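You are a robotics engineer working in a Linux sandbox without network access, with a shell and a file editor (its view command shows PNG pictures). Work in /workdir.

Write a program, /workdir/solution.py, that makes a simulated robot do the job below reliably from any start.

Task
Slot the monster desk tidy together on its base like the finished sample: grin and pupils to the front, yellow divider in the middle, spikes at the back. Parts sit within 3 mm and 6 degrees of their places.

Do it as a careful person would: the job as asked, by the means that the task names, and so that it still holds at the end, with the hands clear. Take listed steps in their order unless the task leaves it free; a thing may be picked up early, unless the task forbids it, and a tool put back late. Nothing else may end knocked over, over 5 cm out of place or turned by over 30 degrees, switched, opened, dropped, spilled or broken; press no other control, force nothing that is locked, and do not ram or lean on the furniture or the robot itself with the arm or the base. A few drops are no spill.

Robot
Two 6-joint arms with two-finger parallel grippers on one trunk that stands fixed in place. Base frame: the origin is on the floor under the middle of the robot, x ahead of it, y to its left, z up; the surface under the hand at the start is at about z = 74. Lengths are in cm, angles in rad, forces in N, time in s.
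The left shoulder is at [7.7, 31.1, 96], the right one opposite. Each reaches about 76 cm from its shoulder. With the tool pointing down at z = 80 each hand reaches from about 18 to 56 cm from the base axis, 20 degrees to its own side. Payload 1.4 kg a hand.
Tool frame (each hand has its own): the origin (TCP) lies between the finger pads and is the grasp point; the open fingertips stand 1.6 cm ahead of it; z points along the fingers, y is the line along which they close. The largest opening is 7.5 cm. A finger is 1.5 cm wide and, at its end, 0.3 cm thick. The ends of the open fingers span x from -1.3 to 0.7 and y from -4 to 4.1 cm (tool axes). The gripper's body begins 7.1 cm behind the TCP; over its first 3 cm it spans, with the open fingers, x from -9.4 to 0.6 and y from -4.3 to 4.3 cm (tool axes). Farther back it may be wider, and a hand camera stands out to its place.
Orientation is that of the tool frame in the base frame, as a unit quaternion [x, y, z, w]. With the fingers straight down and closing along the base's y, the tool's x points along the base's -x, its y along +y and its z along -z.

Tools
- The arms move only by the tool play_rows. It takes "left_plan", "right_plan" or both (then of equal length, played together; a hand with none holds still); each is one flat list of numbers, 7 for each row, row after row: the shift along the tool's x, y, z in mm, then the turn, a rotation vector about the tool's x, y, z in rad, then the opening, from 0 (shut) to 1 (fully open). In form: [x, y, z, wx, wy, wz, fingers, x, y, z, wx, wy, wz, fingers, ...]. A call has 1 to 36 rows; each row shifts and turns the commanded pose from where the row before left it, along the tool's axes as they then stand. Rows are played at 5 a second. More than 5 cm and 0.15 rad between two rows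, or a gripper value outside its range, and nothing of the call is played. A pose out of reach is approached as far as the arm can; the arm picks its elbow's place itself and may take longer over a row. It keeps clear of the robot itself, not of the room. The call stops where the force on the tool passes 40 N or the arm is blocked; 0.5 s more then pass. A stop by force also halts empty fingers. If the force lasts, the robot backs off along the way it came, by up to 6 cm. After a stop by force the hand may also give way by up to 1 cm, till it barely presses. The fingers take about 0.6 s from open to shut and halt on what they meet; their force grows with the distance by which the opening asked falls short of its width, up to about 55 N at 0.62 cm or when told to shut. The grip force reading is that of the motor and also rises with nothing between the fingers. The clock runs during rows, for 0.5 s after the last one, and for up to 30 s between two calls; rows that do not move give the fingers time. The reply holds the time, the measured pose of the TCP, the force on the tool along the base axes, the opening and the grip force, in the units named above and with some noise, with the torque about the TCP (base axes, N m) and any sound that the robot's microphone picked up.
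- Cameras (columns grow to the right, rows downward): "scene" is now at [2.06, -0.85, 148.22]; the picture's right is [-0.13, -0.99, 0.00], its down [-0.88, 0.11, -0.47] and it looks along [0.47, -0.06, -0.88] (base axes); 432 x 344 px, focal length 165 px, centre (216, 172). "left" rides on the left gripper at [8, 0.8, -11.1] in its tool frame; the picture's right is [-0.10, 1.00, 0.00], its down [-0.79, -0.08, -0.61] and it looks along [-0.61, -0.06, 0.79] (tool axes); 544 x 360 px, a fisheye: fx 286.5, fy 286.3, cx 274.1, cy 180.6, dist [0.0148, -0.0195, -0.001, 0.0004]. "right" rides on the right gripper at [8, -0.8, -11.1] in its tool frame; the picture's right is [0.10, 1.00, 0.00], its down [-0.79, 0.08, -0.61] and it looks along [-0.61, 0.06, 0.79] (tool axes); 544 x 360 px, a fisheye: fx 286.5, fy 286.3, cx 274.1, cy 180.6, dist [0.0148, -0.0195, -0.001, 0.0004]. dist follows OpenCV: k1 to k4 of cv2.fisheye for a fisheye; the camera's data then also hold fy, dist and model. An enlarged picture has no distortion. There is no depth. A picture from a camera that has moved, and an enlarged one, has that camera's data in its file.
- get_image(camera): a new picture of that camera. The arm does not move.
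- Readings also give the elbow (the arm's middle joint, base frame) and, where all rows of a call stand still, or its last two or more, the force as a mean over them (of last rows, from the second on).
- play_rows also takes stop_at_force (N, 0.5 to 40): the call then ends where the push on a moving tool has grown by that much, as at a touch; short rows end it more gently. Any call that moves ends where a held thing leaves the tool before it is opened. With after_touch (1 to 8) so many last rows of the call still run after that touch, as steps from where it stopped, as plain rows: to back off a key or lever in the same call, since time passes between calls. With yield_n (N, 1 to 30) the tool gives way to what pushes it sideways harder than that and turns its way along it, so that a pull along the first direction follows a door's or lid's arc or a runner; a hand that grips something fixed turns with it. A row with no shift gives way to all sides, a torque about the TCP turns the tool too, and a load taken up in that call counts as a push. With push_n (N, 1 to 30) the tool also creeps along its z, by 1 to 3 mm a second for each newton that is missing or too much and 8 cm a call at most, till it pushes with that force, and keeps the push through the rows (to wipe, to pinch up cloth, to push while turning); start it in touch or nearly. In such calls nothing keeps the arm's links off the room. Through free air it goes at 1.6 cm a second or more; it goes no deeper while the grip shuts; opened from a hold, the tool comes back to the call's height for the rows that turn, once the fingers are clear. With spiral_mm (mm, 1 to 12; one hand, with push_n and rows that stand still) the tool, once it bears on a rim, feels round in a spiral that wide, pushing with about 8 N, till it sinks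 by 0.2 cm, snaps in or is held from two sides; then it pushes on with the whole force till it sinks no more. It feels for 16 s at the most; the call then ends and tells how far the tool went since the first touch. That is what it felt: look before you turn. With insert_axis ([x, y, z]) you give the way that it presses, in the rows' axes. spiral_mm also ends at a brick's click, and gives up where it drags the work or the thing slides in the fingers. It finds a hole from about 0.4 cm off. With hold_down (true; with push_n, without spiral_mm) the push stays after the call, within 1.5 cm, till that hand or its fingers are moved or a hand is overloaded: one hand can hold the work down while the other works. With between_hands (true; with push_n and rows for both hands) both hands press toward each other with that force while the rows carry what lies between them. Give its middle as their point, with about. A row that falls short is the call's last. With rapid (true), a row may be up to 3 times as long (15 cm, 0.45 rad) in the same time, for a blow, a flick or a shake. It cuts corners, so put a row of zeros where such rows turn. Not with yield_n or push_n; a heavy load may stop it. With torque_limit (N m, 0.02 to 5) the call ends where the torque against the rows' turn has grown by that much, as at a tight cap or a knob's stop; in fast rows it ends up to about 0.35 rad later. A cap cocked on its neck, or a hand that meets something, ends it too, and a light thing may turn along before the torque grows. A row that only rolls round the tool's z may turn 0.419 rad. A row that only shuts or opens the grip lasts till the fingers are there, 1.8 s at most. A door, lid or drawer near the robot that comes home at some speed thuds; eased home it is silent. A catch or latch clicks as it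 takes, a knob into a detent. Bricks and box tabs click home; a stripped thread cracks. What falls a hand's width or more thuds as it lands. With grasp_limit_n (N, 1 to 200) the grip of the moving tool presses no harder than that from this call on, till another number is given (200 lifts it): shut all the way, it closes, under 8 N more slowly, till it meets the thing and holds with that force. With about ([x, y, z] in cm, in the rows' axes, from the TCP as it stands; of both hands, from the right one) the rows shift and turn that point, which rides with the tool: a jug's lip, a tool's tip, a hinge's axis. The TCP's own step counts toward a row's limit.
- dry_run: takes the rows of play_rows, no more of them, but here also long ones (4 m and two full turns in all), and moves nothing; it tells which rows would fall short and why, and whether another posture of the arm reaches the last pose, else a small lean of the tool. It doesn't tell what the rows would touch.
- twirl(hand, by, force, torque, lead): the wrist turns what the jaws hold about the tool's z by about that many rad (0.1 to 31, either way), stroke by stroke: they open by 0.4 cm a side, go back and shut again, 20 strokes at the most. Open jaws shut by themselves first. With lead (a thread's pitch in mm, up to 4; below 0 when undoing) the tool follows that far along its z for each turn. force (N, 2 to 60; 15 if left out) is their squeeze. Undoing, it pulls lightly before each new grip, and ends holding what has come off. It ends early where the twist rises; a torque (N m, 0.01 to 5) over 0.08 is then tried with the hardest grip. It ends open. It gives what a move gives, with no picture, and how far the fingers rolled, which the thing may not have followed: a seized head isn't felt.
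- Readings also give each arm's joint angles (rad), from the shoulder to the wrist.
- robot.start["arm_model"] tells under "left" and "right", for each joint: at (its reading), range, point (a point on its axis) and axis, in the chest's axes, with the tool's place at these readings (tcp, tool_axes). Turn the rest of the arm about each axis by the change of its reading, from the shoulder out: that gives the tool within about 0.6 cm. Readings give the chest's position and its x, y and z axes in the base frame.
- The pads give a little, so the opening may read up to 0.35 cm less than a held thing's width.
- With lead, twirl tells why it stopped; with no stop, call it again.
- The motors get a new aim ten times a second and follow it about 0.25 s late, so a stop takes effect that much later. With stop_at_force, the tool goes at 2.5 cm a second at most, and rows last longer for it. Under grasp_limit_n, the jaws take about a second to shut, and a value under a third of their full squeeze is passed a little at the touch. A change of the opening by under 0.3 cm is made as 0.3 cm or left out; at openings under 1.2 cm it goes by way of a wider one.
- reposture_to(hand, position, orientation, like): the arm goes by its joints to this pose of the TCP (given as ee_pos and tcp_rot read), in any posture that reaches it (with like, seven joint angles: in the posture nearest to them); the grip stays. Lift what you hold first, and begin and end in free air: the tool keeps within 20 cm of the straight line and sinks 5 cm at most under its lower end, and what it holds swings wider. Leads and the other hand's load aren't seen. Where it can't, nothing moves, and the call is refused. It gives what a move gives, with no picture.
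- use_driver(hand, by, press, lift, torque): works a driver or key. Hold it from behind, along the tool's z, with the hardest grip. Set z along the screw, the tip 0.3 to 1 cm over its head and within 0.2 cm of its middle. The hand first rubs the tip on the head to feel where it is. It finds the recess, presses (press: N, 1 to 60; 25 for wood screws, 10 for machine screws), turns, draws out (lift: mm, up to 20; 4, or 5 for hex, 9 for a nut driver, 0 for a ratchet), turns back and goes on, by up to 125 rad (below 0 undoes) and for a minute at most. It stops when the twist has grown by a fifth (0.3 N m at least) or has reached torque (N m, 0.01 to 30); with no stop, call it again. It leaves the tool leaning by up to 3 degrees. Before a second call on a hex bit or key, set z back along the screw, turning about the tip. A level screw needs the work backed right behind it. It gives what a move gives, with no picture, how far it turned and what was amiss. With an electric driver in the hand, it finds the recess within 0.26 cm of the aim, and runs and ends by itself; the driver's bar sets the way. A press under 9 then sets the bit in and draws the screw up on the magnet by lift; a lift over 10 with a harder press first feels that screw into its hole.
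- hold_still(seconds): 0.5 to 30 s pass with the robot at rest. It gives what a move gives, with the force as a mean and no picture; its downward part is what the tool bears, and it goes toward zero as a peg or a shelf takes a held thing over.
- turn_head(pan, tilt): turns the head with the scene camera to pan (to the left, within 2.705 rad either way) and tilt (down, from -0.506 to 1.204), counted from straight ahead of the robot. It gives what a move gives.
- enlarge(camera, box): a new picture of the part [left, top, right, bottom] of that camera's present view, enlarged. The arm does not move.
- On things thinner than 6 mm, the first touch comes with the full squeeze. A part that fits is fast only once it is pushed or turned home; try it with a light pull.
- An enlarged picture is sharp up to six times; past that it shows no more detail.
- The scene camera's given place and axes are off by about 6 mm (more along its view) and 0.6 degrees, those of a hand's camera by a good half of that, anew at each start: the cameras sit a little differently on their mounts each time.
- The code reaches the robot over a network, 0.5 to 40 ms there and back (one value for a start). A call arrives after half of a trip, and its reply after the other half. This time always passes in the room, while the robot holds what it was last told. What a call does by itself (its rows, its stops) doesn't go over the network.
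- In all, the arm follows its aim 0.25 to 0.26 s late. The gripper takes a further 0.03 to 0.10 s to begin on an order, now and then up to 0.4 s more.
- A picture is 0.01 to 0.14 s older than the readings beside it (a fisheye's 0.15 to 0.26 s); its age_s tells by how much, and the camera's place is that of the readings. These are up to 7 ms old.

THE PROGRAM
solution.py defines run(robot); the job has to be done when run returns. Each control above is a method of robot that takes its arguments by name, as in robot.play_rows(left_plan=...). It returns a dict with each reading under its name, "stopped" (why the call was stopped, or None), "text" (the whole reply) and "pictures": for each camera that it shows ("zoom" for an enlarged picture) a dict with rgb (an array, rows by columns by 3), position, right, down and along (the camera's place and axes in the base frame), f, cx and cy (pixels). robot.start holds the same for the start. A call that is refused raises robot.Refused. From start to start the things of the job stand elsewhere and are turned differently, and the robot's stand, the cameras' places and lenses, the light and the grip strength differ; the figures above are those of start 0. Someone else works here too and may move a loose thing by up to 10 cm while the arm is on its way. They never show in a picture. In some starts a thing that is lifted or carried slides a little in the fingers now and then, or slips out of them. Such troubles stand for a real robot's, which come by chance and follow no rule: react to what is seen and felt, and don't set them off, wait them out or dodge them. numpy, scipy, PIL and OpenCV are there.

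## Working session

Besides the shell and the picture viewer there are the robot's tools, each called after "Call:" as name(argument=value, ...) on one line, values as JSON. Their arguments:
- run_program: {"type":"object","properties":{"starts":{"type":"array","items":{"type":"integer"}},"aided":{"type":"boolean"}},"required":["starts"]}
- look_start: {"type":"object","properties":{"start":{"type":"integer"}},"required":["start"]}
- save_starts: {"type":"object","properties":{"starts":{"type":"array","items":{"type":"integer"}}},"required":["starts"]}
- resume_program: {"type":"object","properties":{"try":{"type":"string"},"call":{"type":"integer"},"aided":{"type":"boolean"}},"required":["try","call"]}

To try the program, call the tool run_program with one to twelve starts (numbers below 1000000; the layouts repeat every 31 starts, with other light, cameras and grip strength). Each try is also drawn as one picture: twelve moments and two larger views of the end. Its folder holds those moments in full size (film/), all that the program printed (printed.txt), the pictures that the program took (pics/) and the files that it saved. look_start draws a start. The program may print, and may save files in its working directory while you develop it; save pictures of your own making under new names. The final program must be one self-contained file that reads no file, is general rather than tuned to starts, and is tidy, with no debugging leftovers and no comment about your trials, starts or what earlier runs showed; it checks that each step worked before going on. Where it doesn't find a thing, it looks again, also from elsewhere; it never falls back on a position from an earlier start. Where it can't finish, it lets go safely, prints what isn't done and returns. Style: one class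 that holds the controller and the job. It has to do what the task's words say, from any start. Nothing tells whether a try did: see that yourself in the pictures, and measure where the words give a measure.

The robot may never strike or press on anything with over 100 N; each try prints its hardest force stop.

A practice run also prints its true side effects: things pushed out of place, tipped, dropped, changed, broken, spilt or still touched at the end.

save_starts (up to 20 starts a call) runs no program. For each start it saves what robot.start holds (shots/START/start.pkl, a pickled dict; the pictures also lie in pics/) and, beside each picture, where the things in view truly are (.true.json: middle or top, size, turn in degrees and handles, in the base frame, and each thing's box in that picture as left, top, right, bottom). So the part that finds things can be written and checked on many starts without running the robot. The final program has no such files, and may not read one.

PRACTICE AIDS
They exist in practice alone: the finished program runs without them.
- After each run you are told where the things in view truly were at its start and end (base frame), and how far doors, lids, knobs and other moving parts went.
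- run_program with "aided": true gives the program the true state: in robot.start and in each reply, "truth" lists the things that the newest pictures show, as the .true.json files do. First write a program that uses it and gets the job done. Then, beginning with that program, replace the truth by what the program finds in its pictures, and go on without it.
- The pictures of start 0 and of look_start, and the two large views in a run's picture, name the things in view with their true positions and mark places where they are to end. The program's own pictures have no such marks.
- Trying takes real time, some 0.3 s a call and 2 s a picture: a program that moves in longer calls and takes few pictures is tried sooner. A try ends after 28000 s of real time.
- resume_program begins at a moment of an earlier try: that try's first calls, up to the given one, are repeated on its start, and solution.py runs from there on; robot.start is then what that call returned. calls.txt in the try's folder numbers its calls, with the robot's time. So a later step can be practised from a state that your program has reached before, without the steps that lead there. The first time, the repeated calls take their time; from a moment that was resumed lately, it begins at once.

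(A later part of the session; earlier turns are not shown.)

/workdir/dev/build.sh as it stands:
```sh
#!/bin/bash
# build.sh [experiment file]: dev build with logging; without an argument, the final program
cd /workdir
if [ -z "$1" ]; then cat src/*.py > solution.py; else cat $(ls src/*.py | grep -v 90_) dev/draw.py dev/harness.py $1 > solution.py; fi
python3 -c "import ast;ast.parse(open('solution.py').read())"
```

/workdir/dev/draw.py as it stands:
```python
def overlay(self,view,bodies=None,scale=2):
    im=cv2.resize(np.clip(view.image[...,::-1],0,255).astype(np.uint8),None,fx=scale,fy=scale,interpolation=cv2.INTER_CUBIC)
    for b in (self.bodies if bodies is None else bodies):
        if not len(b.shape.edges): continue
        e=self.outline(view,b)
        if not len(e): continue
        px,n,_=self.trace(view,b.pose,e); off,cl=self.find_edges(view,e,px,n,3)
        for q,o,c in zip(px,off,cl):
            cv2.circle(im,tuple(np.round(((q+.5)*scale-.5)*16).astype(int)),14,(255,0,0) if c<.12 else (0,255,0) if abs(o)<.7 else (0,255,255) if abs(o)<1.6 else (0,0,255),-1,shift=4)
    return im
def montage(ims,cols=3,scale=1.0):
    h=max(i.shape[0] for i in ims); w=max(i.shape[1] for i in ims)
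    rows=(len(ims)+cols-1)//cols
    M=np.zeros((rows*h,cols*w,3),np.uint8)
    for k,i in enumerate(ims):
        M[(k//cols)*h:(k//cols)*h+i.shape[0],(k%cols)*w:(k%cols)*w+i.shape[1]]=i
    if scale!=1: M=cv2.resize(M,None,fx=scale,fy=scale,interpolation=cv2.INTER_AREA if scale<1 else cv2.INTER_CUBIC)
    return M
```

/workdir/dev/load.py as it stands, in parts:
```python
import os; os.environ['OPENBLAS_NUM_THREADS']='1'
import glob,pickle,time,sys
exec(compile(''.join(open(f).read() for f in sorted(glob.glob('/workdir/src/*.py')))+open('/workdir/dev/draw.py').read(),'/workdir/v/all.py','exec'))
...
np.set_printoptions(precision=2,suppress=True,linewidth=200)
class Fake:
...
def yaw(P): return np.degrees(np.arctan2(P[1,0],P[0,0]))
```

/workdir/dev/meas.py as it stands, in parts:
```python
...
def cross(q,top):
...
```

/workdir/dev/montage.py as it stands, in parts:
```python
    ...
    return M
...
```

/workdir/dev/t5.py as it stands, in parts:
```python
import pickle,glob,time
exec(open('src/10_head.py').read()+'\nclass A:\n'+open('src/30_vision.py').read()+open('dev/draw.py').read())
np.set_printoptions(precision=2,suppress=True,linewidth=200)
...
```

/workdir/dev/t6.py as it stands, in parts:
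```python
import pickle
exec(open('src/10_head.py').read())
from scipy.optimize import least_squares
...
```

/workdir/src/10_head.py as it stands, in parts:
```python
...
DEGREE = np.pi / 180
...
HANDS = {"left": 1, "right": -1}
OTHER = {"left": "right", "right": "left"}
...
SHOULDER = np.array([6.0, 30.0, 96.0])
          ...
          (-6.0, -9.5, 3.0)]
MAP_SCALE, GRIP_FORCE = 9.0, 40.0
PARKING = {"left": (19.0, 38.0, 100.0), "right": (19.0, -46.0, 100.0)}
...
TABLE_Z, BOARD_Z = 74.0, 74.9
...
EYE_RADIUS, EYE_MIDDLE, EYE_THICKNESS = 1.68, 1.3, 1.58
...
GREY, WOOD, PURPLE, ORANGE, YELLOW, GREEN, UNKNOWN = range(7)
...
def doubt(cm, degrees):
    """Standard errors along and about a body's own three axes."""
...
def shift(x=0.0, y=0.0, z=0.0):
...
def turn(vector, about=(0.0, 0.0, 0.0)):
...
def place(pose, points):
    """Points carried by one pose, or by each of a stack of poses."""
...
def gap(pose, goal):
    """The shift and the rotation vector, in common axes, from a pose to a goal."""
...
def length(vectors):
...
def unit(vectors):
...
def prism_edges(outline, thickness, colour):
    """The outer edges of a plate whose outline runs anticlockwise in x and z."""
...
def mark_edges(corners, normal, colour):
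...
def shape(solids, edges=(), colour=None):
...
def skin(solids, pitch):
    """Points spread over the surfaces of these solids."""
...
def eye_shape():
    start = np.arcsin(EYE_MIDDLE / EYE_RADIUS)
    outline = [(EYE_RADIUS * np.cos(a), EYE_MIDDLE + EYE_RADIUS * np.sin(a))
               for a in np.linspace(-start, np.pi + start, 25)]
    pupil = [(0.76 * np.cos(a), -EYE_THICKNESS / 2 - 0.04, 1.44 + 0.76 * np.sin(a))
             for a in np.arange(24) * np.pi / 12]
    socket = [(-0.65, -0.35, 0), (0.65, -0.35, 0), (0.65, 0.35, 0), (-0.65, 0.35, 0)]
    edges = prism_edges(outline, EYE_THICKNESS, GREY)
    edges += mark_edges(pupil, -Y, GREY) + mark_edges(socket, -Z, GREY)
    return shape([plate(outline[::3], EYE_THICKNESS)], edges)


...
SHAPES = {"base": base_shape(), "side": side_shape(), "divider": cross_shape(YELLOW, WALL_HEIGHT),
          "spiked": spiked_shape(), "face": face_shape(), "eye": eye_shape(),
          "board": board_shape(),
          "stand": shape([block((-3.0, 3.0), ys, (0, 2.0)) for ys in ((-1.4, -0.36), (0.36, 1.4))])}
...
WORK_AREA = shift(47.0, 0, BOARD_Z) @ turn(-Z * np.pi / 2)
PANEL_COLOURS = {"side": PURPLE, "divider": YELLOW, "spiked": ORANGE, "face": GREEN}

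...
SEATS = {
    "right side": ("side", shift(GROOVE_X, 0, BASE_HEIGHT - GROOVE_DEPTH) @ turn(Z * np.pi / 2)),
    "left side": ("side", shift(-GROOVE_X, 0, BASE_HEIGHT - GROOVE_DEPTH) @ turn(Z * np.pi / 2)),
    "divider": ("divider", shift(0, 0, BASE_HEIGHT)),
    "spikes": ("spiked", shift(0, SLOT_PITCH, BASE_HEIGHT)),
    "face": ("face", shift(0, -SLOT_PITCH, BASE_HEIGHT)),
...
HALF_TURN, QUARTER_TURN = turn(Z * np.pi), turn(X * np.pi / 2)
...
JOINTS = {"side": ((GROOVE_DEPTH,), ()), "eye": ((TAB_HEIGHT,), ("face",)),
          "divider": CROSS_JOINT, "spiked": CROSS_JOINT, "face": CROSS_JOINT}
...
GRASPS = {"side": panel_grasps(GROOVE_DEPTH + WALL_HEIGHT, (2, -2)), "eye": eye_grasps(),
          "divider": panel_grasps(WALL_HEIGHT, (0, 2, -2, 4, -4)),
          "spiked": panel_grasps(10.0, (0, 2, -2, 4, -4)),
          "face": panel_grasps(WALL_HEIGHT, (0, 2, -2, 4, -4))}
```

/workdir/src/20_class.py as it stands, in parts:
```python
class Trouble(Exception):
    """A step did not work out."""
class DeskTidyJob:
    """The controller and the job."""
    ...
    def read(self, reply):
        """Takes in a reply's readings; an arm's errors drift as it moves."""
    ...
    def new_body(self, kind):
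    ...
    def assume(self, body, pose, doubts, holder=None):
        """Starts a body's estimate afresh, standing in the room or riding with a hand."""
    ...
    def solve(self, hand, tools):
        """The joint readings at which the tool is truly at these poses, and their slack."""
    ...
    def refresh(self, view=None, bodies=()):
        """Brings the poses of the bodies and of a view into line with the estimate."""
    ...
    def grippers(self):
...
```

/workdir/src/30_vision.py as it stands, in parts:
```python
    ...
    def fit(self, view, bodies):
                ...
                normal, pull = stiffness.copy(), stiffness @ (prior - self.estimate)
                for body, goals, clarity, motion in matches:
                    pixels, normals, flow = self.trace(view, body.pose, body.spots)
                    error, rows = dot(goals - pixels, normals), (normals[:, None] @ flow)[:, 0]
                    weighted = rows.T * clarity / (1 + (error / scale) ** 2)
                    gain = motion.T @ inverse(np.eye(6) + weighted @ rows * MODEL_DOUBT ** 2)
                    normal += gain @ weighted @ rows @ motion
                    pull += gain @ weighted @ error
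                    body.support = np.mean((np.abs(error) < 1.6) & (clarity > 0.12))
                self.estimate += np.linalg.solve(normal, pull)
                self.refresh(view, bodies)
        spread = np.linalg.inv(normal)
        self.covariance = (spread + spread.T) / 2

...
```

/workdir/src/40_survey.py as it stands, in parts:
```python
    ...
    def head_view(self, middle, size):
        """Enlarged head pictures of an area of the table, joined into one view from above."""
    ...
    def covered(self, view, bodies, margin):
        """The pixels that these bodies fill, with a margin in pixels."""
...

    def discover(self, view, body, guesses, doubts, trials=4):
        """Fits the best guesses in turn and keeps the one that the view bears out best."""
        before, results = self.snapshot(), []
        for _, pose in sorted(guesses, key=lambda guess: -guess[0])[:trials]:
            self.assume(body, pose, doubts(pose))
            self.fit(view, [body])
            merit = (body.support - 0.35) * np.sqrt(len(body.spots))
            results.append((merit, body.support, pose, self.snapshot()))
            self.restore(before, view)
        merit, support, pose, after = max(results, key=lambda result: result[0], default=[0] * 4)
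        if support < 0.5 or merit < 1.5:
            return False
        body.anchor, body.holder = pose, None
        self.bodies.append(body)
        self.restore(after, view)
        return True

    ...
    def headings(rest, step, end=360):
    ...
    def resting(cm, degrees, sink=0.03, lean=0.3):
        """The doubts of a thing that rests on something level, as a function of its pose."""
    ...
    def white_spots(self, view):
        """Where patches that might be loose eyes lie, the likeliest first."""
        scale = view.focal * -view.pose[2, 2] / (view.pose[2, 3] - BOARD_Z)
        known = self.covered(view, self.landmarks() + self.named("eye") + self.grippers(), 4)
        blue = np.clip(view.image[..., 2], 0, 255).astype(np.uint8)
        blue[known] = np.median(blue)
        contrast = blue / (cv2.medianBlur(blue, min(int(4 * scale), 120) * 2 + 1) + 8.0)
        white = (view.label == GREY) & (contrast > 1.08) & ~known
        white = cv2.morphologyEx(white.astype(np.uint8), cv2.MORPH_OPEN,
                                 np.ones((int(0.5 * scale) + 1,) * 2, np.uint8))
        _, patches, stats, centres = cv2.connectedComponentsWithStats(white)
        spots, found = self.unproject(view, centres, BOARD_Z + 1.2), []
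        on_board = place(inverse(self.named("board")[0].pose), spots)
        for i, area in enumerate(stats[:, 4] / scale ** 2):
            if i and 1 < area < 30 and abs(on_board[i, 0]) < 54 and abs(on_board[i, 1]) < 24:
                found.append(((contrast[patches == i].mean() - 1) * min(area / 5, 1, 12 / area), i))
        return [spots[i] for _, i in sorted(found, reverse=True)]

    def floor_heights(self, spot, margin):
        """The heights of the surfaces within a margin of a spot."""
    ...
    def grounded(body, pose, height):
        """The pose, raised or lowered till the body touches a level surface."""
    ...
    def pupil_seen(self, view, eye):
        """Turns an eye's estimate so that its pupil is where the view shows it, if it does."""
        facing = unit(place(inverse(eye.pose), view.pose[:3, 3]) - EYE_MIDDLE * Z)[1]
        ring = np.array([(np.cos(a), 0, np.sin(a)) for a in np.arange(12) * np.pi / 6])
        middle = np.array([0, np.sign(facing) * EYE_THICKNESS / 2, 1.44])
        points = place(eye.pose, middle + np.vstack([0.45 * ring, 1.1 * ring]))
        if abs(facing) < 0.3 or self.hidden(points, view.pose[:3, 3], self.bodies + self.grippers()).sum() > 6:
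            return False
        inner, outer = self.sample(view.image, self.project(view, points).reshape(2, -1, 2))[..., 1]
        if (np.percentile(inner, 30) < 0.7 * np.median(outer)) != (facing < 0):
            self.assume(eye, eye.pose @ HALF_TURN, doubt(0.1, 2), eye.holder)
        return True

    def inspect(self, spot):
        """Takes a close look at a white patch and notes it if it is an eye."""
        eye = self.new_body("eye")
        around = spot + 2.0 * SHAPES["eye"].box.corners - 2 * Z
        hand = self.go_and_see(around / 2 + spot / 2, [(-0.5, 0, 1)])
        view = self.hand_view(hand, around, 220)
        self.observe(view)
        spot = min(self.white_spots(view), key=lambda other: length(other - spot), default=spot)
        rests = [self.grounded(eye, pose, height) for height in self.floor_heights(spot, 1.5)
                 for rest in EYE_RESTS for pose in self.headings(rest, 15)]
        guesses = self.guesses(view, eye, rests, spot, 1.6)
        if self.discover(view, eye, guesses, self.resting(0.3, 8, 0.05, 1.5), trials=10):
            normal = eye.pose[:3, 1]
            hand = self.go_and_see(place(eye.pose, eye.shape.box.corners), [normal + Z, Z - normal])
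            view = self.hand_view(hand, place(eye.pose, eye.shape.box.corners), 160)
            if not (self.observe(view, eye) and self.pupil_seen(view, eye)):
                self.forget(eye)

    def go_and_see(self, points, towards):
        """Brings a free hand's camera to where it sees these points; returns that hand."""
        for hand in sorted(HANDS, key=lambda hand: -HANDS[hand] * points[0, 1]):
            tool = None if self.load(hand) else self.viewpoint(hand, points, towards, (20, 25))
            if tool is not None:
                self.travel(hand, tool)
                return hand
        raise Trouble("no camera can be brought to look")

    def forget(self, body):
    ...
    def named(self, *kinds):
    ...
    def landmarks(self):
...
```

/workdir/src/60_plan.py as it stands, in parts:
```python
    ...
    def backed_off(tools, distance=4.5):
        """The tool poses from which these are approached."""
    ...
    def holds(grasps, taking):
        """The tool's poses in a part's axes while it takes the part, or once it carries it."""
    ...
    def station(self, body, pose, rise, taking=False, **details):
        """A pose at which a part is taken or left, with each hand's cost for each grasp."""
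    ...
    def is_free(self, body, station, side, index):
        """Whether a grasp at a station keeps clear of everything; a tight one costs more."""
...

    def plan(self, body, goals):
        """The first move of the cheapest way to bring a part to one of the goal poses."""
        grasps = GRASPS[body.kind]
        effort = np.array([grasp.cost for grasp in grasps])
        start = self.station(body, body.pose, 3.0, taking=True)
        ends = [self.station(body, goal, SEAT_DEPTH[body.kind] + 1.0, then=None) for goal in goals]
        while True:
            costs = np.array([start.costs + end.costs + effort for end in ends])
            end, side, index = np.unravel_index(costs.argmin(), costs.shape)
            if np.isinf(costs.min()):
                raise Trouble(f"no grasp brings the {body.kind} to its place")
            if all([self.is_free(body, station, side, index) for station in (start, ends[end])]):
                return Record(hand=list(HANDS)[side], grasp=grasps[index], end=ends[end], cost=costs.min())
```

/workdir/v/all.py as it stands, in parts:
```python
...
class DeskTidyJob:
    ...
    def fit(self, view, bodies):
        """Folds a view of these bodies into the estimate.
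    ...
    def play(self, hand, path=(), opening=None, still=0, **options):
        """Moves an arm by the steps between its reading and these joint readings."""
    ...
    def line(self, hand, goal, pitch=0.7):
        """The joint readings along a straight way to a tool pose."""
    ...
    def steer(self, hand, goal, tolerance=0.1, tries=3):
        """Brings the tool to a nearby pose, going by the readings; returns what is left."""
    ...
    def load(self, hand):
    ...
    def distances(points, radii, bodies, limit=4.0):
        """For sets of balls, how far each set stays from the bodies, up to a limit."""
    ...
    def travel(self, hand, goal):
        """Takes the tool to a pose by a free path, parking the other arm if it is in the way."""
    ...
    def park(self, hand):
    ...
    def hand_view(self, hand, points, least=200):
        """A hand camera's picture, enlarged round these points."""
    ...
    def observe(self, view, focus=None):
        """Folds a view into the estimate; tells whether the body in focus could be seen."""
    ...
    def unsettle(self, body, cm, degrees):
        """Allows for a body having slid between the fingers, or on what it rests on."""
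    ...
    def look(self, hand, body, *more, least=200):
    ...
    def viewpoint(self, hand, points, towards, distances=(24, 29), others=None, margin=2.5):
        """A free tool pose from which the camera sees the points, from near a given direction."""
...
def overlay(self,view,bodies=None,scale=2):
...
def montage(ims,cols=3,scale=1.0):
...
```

```bash
cd /workdir; for s in 0 17 22; do grep -E "spots" runs/014_start$s/log.txt | python3 -c "
import sys,re
l=sys.stdin.read(); print([round(float(x)) for x in re.findall(r'-?\d+\.\d+',l)][1:11])"; done; python3 montage.py v/m.png 6 0.48 runs/014_start0/o00[4-9].jpg runs/014_start17/o00[4-7].jpg runs/014_start22/o00[4-9].jpg
```

```text
[48, -27, 44, -13, 47, -23, 48, -18, 23, 33]
[45, -35, 29, 39, 30, -26, 59, -6, 53, -16]
[60, -27, 40, -1, 35, -12, 55, -13, 47, -14]
```

View /workdir/v/m.png

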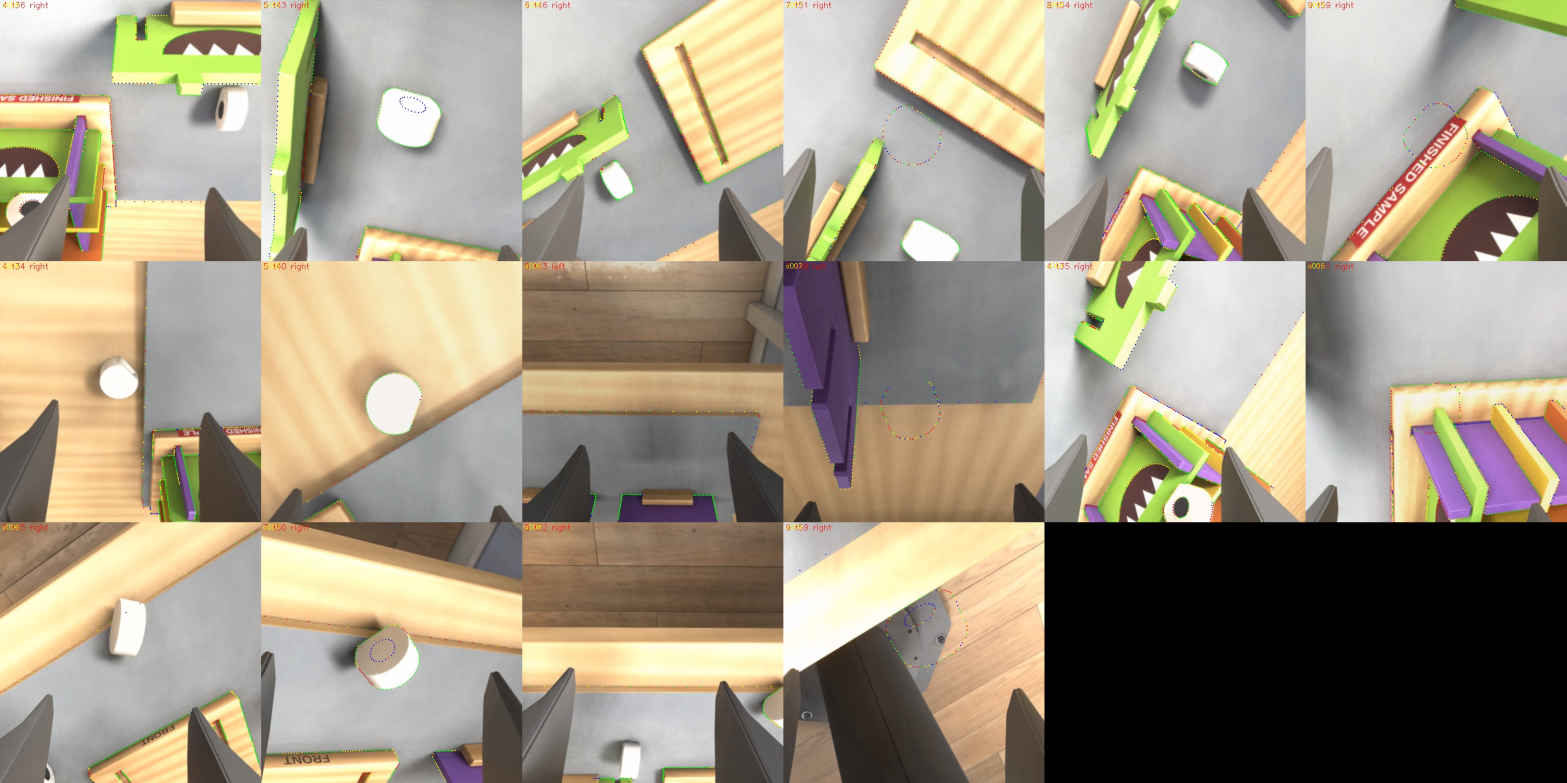

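```bash
cd /workdir; python3 - <<'E'
def sub(f,a,b,n=1):
    s=open(f).read(); assert a in s,(f,a); open(f,'w').write(s.replace(a,b,n))
sub('src/10_head.py','''    pupil = [(0.76 * np.cos(a), -EYE_THICKNESS / 2 - 0.04, 1.44 + 0.76 * np.sin(a))
             for a in np.arange(24) * np.pi / 12]
''','')
sub('src/10_head.py','''    edges = prism_edges(outline, EYE_THICKNESS, GREY)
    edges += mark_edges(pupil, -Y, GREY) + mark_edges(socket, -Z, GREY)
''','''    edges = prism_edges(outline, EYE_THICKNESS, GREY) + mark_edges(socket, -Z, GREY)
''')
sub('src/30_vision.py','''                    body.support = np.mean((np.abs(error) < 1.6) & (clarity > 0.12))
''','''                    clear = clarity > np.where(body.spots[:, 12] == GREY, 0.35, 0.12)
                    body.support = np.mean((np.abs(error) < 1.6) & clear)
''')
s=open('src/40_survey.py').read()
a=s.index('    def inspect('); b=s.index('    def go_and_see(')
s=s[:a]+'''    def make_out_eye(self, view):
        """A so far unknown eye that a close view shows, or None."""
        eye = self.new_body("eye")
        for spot in self.white_spots(view)[:2]:
            rests = [self.grounded(eye, pose, height) for height in self.floor_heights(spot, 1.5)
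                     for rest in EYE_RESTS for pose in self.headings(rest, 15)]
            guesses = self.guesses(view, eye, rests, spot, 1.6)
            if self.discover(view, eye, guesses, self.resting(0.3, 8, 0.05, 1.5), 10, 0.6):
                return eye
        return None

    def inspect(self, spot):
        """Looks closely at a spot, and from a second side at an eye that is there."""
        box = SHAPES["eye"].box.corners - EYE_MIDDLE * Z
        hand = self.go_and_see(spot + box, [(-0.5, 0, 1)])
        view = self.hand_view(hand, spot + 3 * box)
        self.observe(view)
        eye = self.make_out_eye(view)
        if eye:
            points, normal = place(eye.pose, eye.shape.box.corners), eye.pose[:3, 1]
            view = self.hand_view(self.go_and_see(points, [Z + normal, Z - normal]), points)
            if not (self.observe(view, eye) and self.pupil_seen(view, eye)):
                self.forget(eye)

'''+s[b:]
s=s.replace('doubts, trials=4):','doubts, trials=4, least=0.5):').replace('if support < 0.5 or merit < 1.5','if support < least or merit < 1.5')
open('src/40_survey.py','w').write(s)
E
cat > dev/t17.py <<'E'
exec(open('dev/load.py').read())
ims=[]
for f in sorted(glob.glob('runs/014_start*/eyes.pkl')):
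    D=pickle.load(open(f,'rb')); print(f[9:-9],end=': ')
    for d,v,a in D:
        j=DeskTidyJob.__new__(DeskTidyJob); j.__dict__=d; j.bodies=[b for b in j.bodies if b.kind!='eye']
        j.refresh(v); j.observe(v); e=j.make_out_eye(v)
        if e:
            ps=j.pupil_seen(v,e)
            print(f"[{place(e.pose,(0,0,1.5)).round(1)} y{yaw(e.pose):.0f} z{e.pose[2,2]:.0f} {e.pose[2,1]:.0f} {ps*1} {len(e.spots)}/{e.support:.2f}]",end=' ')
        else: print('-',end=' ')
        im=overlay(j,v,[e] if e else [],1); ims.append(im)
    print()
cv2.imwrite('v/m.png',montage(ims,9,.33))
E
python3 dev/t17.py
```

```text
start0: [[ 47.6 -18.   76.4] y0 z1 -0 1 75/0.99] [[ 47.5 -18.2  76.4] y0 z1 0 1 54/0.52] [[ 47.6 -18.2  76.4] y0 z1 0 0 68/0.62] [[ 47.4 -18.2  76.4] y-0 z1 -0 0 46/1.00] [[ 47.5 -18.2  76.4] y-0 z1 -0 0 75/0.53] - 
start12: [[ 24.4 -20.7  74.9] y74 z0 -1 1 75/0.83] [[ 24.3 -21.   74.8] y75 z0 -1 1 59/0.92] [[ 28.3 -40.4  76.4] y-5 z1 0 0 68/1.00] [[ 28.6 -40.3  76.4] y-6 z1 -0 1 57/0.56] 
start15: [[ 52.1 -42.8  76.4] y-31 z1 0 0 50/0.54] [[ 52.1 -42.8  76.4] y148 z1 -0 1 75/0.55] [[ 52.5 -51.   75.5] y-3 z1 0 0 66/0.52] [[ 52.3 -42.9  76.4] y-31 z1 0 0 16/0.44] 
start17: [[ 45.6 -35.9  74.7] y40 z-0 1 1 75/0.87] [[ 45.6 -35.9  74.9] y39 z0 1 1 59/0.81] [[44.9 46.8 76.4] y-5 z1 0 0 43/0.42] - 
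start18: [[ 25.1 -45.2  74.8] y118 z0 -1 1 75/0.85] [[ 25.  -45.3  74.9] y119 z0 -1 1 59/0.92] [[34.8  2.3 76.4] y-121 z1 0 0 73/0.53] [[ 33.3 -13.3  76.4] y56 z1 -0 0 75/1.00] [[ 33.2 -13.3  76.5] y-124 z1 0 1 75/0.47] 
start22: - [[ 52.1 -27.5  76.4] y83 z1 -0 0 15/0.73] [[39.9 -0.7 76.4] y138 z1 0 0 71/0.93] [[40.  -0.7 76.4] y139 z1 -0 1 62/0.52] - - 
start4: [[ 39.3 -35.1  75.5] y81 z-1 0 1 75/0.56] [[ 38.9 -35.3  75.5] y82 z-1 -0 1 75/0.55] [[51.9 -5.4 76.4] y-132 z1 0 1 73/0.58] [[51.9 -5.4 76.4] y-131 z1 -0 0 47/0.55] [[51.9 -5.5 76.4] y48 z1 -0 0 46/0.91] [[51.8 -5.4 76.4] y-131 z1 -0 1 75/0.99] 
start7: [[ 22.  -30.   74.8] y-28 z0 1 1 75/0.75] [[ 22.2 -30.3  74.9] y-29 z0 1 1 59/0.80] [[26.   6.3 76.4] y-108 z1 0 1 75/0.55] [[25.9  6.3 76.4] y-107 z1 0 1 75/0.49] 
```

View /workdir/v/m.png

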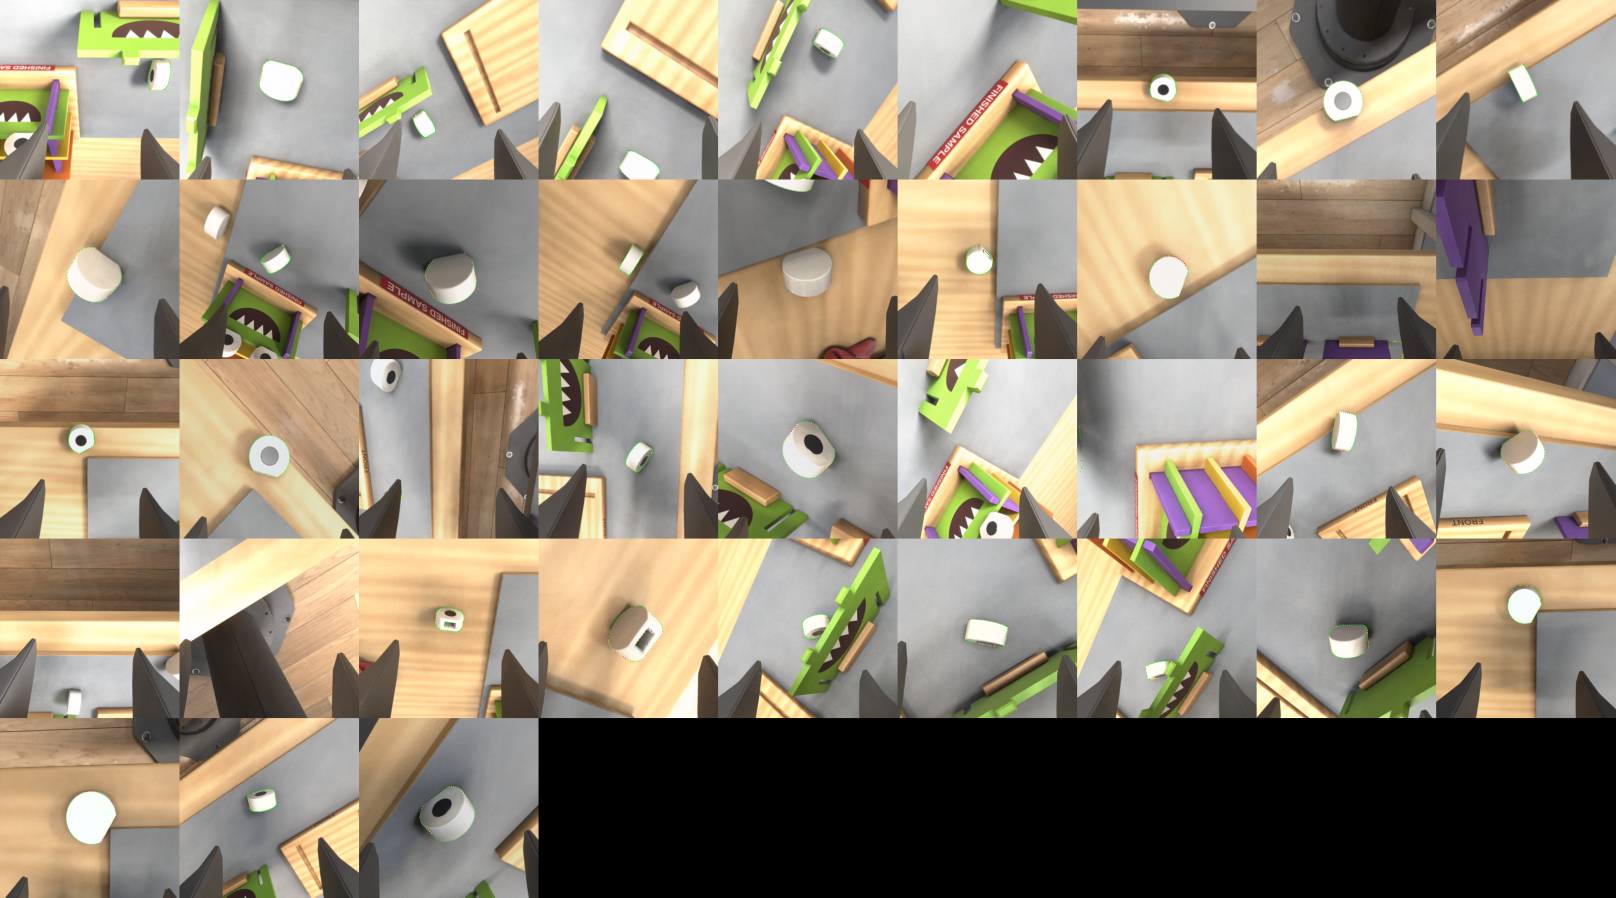

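```bash
cd /workdir; python3 - <<'E'
def sub(f,a,b,n=1):
    s=open(f).read(); assert a in s,(f,a); open(f,'w').write(s.replace(a,b,n))
sub('src/40_survey.py','''        body.anchor, body.holder = pose, None
''','''        body.anchor, body.holder, body.support = pose, None, support
''')
sub('src/40_survey.py','0.45 * ring, 1.1 * ring','0.45 * ring, 1.05 * ring')
sub('src/40_survey.py','(np.percentile(inner, 30) < 0.7 * np.median(outer))','(np.mean(inner < 0.9 * outer) > 0.6)')
sub('src/40_survey.py','''            if not (self.observe(view, eye) and self.pupil_seen(view, eye)):
''','''            self.observe(view, eye)
            if eye.support < 0.6 or not self.pupil_seen(view, eye):
''')
sub('src/40_survey.py','self.covered(view, self.landmarks() + self.named("eye") + self.grippers(), 4)','self.covered(view, self.landmarks() + self.named("eye") + self.grippers(), int(0.7 * scale))')
s=open('src/60_plan.py').read()
a=s.index('    def plan(')
s=s[:a]+'''    def free_spots(self, body, count):
        """Places on the board with room round them and within good reach."""
        grid = np.stack(np.meshgrid(np.arange(-37, 38, 2), np.arange(-12, 13, 2), [0]), -1)
        spots = place(self.named("board")[0].pose, grid.reshape(-1, 3))
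        others = [other for other in self.bodies if other is not body and other.kind not in FURNITURE]
        room = self.distances(spots[:, None] + 1.5 * Z, np.zeros(1), others, 11.0)
        reach = np.min([np.abs(length(spots - SHOULDER * (1, side, 1)) - 40) for side in (1, -1)], axis=0)
        merit, chosen = room - 0.25 * reach, []
        for _ in range(count):
            chosen.append(spots[merit.argmax()])
            merit[length(spots - chosen[-1]) < 14] = -np.inf
        return chosen

    def stopovers(self, body):
        """Pairs of stations at which a part can be set down and taken anew.

        An eye may be let go at a slant, from which it settles by itself.
        """
        pairs = []
        for spot in self.free_spots(body, 3) if body.kind == "eye" else ():
            for pose in [pose for rest in EYE_RESTS[:3] for pose in self.headings(rest, 30)]:
                pose = self.grounded(body, shift(*spot) @ pose, BOARD_Z)
                taken = self.station(body, pose, 3.0, taking=True)
                for slant in np.array([0, 9, -9, 18, -18]) * DEGREE:
                    left = self.station(body, self.grounded(body, pose @ turn(X * slant), BOARD_Z),
                                        3.0, rest=pose)
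                    left.costs += 2.5 + 5 * abs(slant)
                    pairs.append((left, taken))
        return pairs

    def cheapest(self, body, start, ends, stopovers):
        """The cost and the first move of the cheapest chain of up to three moves."""
        effort = np.array([grasp.cost for grasp in GRASPS[body.kind]])

        def best(taken, onward):
            costs = taken.costs + effort + onward.costs
            side, index = np.unravel_index(costs.argmin(), costs.shape)
            end, later = onward.choices[onward.which[side, index]]
            return costs[side, index], [(taken, end, side, index), *later]

        for _ in range(1500):
            choices, costs = [(end, []) for end in ends], [end.costs for end in ends]
            for level in range(3 if stopovers else 1):
                onward = Record(choices=choices[:], costs=np.min(costs, 0), which=np.argmin(costs, 0))
                chains = {}
                for left, taken in stopovers if level < 2 else ():
                    if id(taken) not in chains:
                        chains[id(taken)] = best(taken, onward)
                    choices.append((left, chains[id(taken)][1]))
                    costs.append(left.costs + chains[id(taken)][0])
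            cost, chain = best(start, onward)
            if np.isinf(cost):
                break
            if all([self.is_free(body, station, side, index)
                    for *stations, side, index in chain for station in stations]):
                _, end, side, index = chain[0]
                return Record(cost=cost, body=body, hand=list(HANDS)[side], end=end,
                              grasp=GRASPS[body.kind][index])
        return Record(cost=np.inf)

    def plan(self, body, seat):
        """The next move that brings a part nearer to its seat."""
        start = self.station(body, body.pose, 3.0, taking=True)
        ends = [self.station(body, self.seat_pose(seat) @ way, JOINTS[body.kind][0][0] + 1.0, way=way,
                             rest=None) for way in self.ways_round(body)]
        move = self.cheapest(body, start, ends, [])
        return move if move.cost < 4 else self.cheapest(body, start, ends, self.stopovers(body))

    @staticmethod
    def ways_round(body):
        return [np.eye(4)] if body.kind in ("face", "eye") else [np.eye(4), HALF_TURN]

    def seat_pose(self, seat):
        """Where a seat is, going by the base and by how the parts that bear it stand."""
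        base, (kind, pose) = self.named("base")[0], SEATS[seat]
        bearers = [self.misfit(name)[1] for name in JOINTS[kind][1]]
        drift = np.mean(bearers, axis=0) if bearers else np.zeros(3)
        return shift(*np.clip(drift[:2], -0.5, 0.5)) @ base.pose @ pose

    def misfit(self, seat):
        """The part nearest to a seat, how far its top is off, and its errors in place and angle."""
        kind, pose = SEATS[seat]
        pose, results = self.named("base")[0].pose @ pose, []
        for body in self.named(kind):
            top, middle = np.array([Z * body.shape.high[2], body.shape.middle])
            angle = min(length(gap(pose @ way, body.pose)[3:]) for way in self.ways_round(body))
            results.append((body, place(body.pose - pose, top),
                            length(place(body.pose - pose, middle)), angle))
        return min(results, key=lambda result: result[2], default=(None, np.zeros(3), np.inf, np.inf))

    def occupant(self, seat):
        body, _, distance, angle = self.misfit(seat)
        return body if distance < 0.25 and angle < 4 * DEGREE and not body.holder else None

    def loose(self, kind):
        seated = [self.occupant(seat) for seat in SEATS]
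        return [body for body in self.named(kind) if not any(body is other for other in seated)]
'''
open('src/60_plan.py','w').write(s)
sub('src/10_head.py','PANEL_COLOURS = {','FURNITURE = ("board", "room")\nPANEL_COLOURS = {')
E
cat > src/70_job.py <<'E'

    # ---------------------------------------------------------------- handling

    def take(self, hand, body, grasp):
        """Picks a part up."""
        arm, hold = self.arms[hand], self.holds([grasp], taking=True)[0]
        self.play(hand, opening=grasp.opening + 1.0, still=1)
        self.travel(hand, self.backed_off(body.pose @ hold))
        for back in (4.5, 2.9):
            self.steer(hand, self.backed_off(body.pose @ hold, back), 0.2, 2)
            if not self.look(hand, body):
                self.forget(body)
                raise Trouble(f"the {body.kind} is not where it was")
        self.play(hand, opening=grasp.opening, still=1)
        self.steer(hand, body.pose @ hold, 0.12, 3)
        self.play(hand, opening=0, still=6, grasp_limit_n=LIGHT_GRIP if grasp.lean else GRIP_FORCE)
        if abs(arm.width - grasp.width + 0.1) > 0.35 + 2 * abs(grasp.lean):
            raise Trouble(f"the {hand} hand missed the {body.kind}")
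        self.assume(body, self.centred(hand, body.pose, grasp), doubt(0.04, 1.0), hand)
        self.unsettle(body, 0.15, 1.0)
        self.move(hand, self.line(hand, shift(z=3.2) @ self.tool(hand), 0.4))
        if grasp.lean:
            self.play(hand, still=5, grasp_limit_n=GRIP_FORCE)

    def centred(self, hand, pose, grasp):
        """A part's pose once the fingers have squared it up between their pads."""
        tool = self.tool(hand)
        closing = (pose @ grasp.pose)[:3, 1]
        pose = turn(np.cross(closing, tool[:3, 1]), tool[:3, 3]) @ pose
        return shift(*tool[:3, 1] * ((tool - pose @ grasp.pose)[:3, 3] @ tool[:3, 1])) @ pose

    def carrier(self, body, pose):
        """The tool pose at which a held part has this pose."""
        return pose @ inverse(body.pose) @ self.tool(body.holder)

    def watch(self, body, cameras):
        """Sees how the held part stands now; it may have slid since the last look."""
        for hand in cameras:
            if hand != body.holder:
                self.unsettle(body, 0.1, 0.7)
            self.look(hand, body, *self.named("base")[:hand == body.holder])

    def post_watcher(self, body, goal, height):
        """Brings the free hand's camera to face the held part; returns the cameras to go by."""
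        hand, other = body.holder, OTHER[body.holder]
        tools = [self.carrier(body, shift(z=z) @ goal) for z in (0, height / 2, height)]
        angles = self.solve(hand, np.array(tools + [self.backed_off(tools[0])]))[0]
        points = place(shift(z=height / 2) @ goal, skin([body.shape.box], 2.5))
        across = unit(self.carrier(body, goal)[:3, 1] * (1, 1, 0))
        tool = self.viewpoint(other, points, [0.6 * Z + across, 0.6 * Z - across], others=angles)
        if tool is None:
            return [hand]
        self.travel(other, tool)
        return [other, hand]

    def lower(self, body, goal, mouths, cameras):
        """Lowers the held part step by step till it bears on something.

        The goal is asked for anew at each step. Above the mouth of a joint the part waits
        till it is lined up. The soft arm presses by as much as it lags behind its orders.
        """
        hand, lag, waits = body.holder, 0.0, 0
        feet = body.shape.box.corners * (1, 0, 0)
        for _ in range(60):
            height = body.pose[2, 3] - goal()[2, 3]
            above = height - max([mouth for mouth in mouths if mouth < height + 0.3], default=0)
            error = length(place(shift(z=height) @ goal() - body.pose, feet) * (1, 1, 0.3)).max()
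            step = np.clip(above - 0.7, 0.3, 1.5)
            if mouths and 0.1 < height - mouths[0] < 0.65 and error > 0.08 and waits < 4:
                step, waits = 0.0, waits + 1
            level = self.arms[hand].reading[2, 3]
            self.move(hand, self.line(hand, self.carrier(body, shift(z=height - step) @ goal())))
            lag = max(lag + step - level + self.arms[hand].reading[2, 3], 0)
            self.watch(body, cameras if above < 1.5 else cameras[:1])
            if lag > PRESS:
                break
        self.move(hand, self.line(hand, shift(z=max(lag - 0.2, 0)) @ self.tool(hand)))
        return body.pose[2, 3] - goal()[2, 3]

    def release(self, body, opening, pose, doubts):
        """Lets a part go, which then settles near this pose, and draws the hand back."""
        hand = body.holder
        self.play(hand, opening=opening, still=3)
        self.assume(body, pose, doubts)
        self.move(hand, self.line(hand, self.backed_off(self.tool(hand))))

    def insert(self, body, seat, way, opening):
        """Puts the held part into its seat."""
        hand, mouths = body.holder, JOINTS[body.kind][0]

        def goal():
            return self.seat_pose(seat) @ way

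        hover = mouths[0] + 2.0
        if length(gap(body.pose, goal())[:2]) > 2:
            self.look(hand, body)
            self.travel(hand, self.carrier(body, shift(z=hover + 0.5) @ goal()))
        cameras = self.post_watcher(body, goal(), hover)
        self.unsettle(body, 0.3, 2.0)
        self.watch(body, cameras)
        for _ in range(5):
            self.steer(hand, self.carrier(body, shift(z=hover) @ goal()), 0.3, 2)
            self.watch(body, cameras)
            if self.lower(body, goal, mouths, cameras) < 0.25:
                break
            self.move(hand, self.line(hand, shift(z=1.0) @ self.tool(hand)))
        else:
            raise Trouble(f"the {body.kind} does not go in")
        self.release(body, opening, body.pose, doubt(0.12, 1.5))
        for camera in cameras:
            self.look(camera, body)

    def set_down(self, body, station, opening):
        """Leaves the held part on the board."""
        self.travel(body.holder, self.carrier(body, shift(z=3.0) @ station.pose))
        hand = body.holder
        self.lower(body, lambda: station.pose, (), [])
        self.release(body, opening, station.rest, self.resting(0.4, 5, 0.05, 1.5)(station.rest))
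        self.look(hand, body)

    # ---------------------------------------------------------------- the job

    def survey(self):
        """Looks the table over with the head; returns the patches that may be loose eyes."""
        for hand in HANDS:
            self.park(hand)
        self.read(self.robot.turn_head(pan=0.0, tilt=1.05))
        view = self.head_view(WORK_AREA[:3, 3], (64, 124))
        self.find_parts(view)
        if not self.named("base"):
            raise Trouble("the base was not found")
        return self.white_spots(view)

    def calibrate(self, hand):
        """Learns an arm's errors from a view of the base and of its own fingertips."""
        base = self.named("base")[0]
        points = place(base.pose, 1.2 * base.shape.box.corners + Z)
        tool = self.viewpoint(hand, points, [(-1, HANDS[hand], 1.6)], margin=3.9)
        if tool is not None:
            self.travel(hand, tool)
        view = self.hand_view(hand, points, 360)
        self.observe(view)
        self.fit(view, [self.arms[hand].gripper])
        self.park(hand)

    def find_eyes(self, spots):
        for spot in spots:
            eyes = self.named("eye")
            if len(eyes) < 2 and all(length(eye.pose[:3, 3] - spot) > 3.5 for eye in eyes):
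                self.inspect(spot)

    def advance(self, seat):
        """Makes one move towards filling a seat."""
        kind = SEATS[seat][0]
        if not self.loose(kind):
            self.find_eyes(self.survey()[:5] * (kind == "eye"))
        moves = [self.plan(body, seat) for body in self.loose(kind)]
        move = min(moves, key=lambda move: move.cost, default=Record(cost=np.inf))
        if np.isinf(move.cost):
            raise Trouble(f"no {kind} can be brought to its place")
        self.park(OTHER[move.hand])
        self.take(move.hand, move.body, move.grasp)
        if move.end.rest is None:
            self.insert(move.body, seat, move.end.way, move.grasp.opening)
        else:
            self.set_down(move.body, move.end, move.grasp.opening)

    def open_seats(self):
        return [seat for seat in SEATS if not self.named("base") or not self.occupant(seat)]

    def run(self):
        spots = self.survey()
        for hand in HANDS:
            self.calibrate(hand)
        self.find_eyes(spots[:3])
        for _ in range(14):
            if not self.open_seats():
                break
            self.advance(self.open_seats()[0])
        for hand in HANDS:
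            self.park(hand)
E
sed -i 's/^MAP_SCALE, GRIP_FORCE = 9.0, 40.0/MAP_SCALE, GRIP_FORCE, LIGHT_GRIP, PRESS = 9.0, 40.0, 8.0, 1.0/' src/10_head.py
cat > dev/harness.py <<'E'

import pickle,time,traceback,os
np.set_printoptions(precision=2,suppress=True,linewidth=250)
def mmdeg(g): return np.r_[g[:3]*10,g[3:]/DEGREE]
class Counter:
    def __init__(s,r): s.r=r; s.n=0; s.start=r.start; s.Refused=r.Refused
    def __getattr__(s,k):
        def call(**kw): s.n+=1; return getattr(s.r,k)(**kw)
        return call
class Dev(DeskTidyJob):
    n=0; truth=None; t0=time.time(); pics=True; seen={}
    def log(s,*a):
        with open('log.txt','a') as f: print(f"{s.readings['t']:6.1f} #{s.robot.n}",*a,file=f)
    def read(s,reply):
        r=super().read(reply)
        if reply.get('truth'):
            s.truth=reply['truth']
            with open('truth.txt','a') as f: print(s.readings['t'],str(s.truth),file=f)
        if reply.get('stopped'): s.log('STOPPED',reply['stopped'],reply['text'][:200].split('\nleft_ee')[0].replace('\n',' '))
        for l in reply.get('text','').split('\n'):
            if 'sound' in l or 'heard' in l or 'thud' in l or 'click' in l: s.log('SOUND',l)
        return r
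    def save(s,view,tag='',bodies=None):
        s.n+=1
        if s.pics:
            im=overlay(s,view,bodies,scale=1); cv2.putText(im,f"{s.n} t{s.readings['t']:.0f} {view.holder} {tag}",(4,34),0,.55,(0,0,255),1); cv2.imwrite(f"o{s.n:03d}.jpg",im)
    def observe(s,view,focus=None):
        p0=view.pose.copy(); f0=focus.pose.copy() if focus else None; ok=super().observe(view,focus); s.save(view); g=gap(p0,view.pose)
        s.log('    look',s.n,view.holder,f"cam {length(g[:3])*10:.1f}mm {length(g[3:])/DEGREE:.2f}d",' '.join(f"{b.kind[:3]}{'*' if b is focus else ''}:{len(b.spots)}/{b.support:.2f}" for b in s.bodies if b.kind not in('board',) and len(getattr(b,'spots',[]))>5),f"d{mmdeg(gap(np.eye(4),inverse(f0)@focus.pose)).round(1)}" if focus else '','' if ok else 'LOST')
        return ok
    def find_parts(s,view):
        super().find_parts(view); s.save(view); s.log('parts',[b.kind for b in s.bodies])
    def advance(s,seat):
        checkpoint(s); s.log('ADVANCE',seat); super().advance(seat)
        s.log('SEATS',' '.join(f"{k}:{m[2]*10:.1f}mm/{m[3]/DEGREE:.1f}d" for k in SEATS for m in [s.misfit(k)] if m[2]<3))
    def plan(s,body,seat):
        t=time.process_time(); m=super().plan(body,seat)
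        s.log('plan',body.kind,body.pose[:3,3].round(1),f"{m.cost:.2f}",*((m.hand,m.grasp.pose[:3,2:].T.ravel(),'w',m.grasp.width,'lean',round(m.grasp.lean/DEGREE),'direct' if m.end.rest is None else f"via {m.end.pose[:3,3]}") if np.isfinite(m.cost) else ()),f"cpu {time.process_time()-t:.1f}"); return m
    def take(s,hand,body,grasp):
        super().take(hand,body,grasp); s.log('TAKEN',hand,s.arms[hand].width,s.readings[hand+'_gripper_force'])
    def lower(s,body,goal,mouths,cameras):
        s.low=(body,goal); r=super().lower(body,goal,mouths,cameras); s.low=None; s.log('LOWERED',f"{r*10:.1f}mm"); return r
    low=None
    def watch(s,body,cameras):
        super().watch(body,cameras)
        if s.low: s.log('  off',mmdeg(gap(np.eye(4),inverse(s.low[1]())@body.pose)).round(1),'F',s.readings[body.holder+'_wrist_force'],'w',s.arms[body.holder].width)
    def inspect(s,spot):
        super().inspect(spot); s.log('inspect',spot.round(1),[(place(e.pose,(0,0,1.5)).round(1).tolist(),round(np.degrees(np.arctan2(e.pose[1,0],e.pose[0,0]))),round(float(e.pose[2,2]),1),round(float(e.pose[2,1]),1)) for e in s.named('eye')])
def checkpoint(j):
    d={k:v for k,v in j.__dict__.items() if k not in('robot','low')}; pickle.dump(d,open(f'ck{j.robot.n}.pkl','wb'))
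def resume(robot,path):
    j=Dev.__new__(Dev); j.__dict__=pickle.load(open(path,'rb')); j.robot=Counter(robot); j.robot.n=int(path.split('ck')[-1][:-4]); return j
def run(robot):
    j=resume(robot,RESUME) if RESUME else Dev(Counter(robot))
    try: experiment(j)
    except Exception: j.log(traceback.format_exc()); print('EXC',traceback.format_exc()[-200:])
    j.log('real',round(time.time()-j.t0),'cpu',round(time.process_time()))
RESUME=None
E
cat > dev/x5.py <<'E'
def experiment(j): j.run()
E
dev/build.sh dev/x5.py
```

```text
(no output)
```

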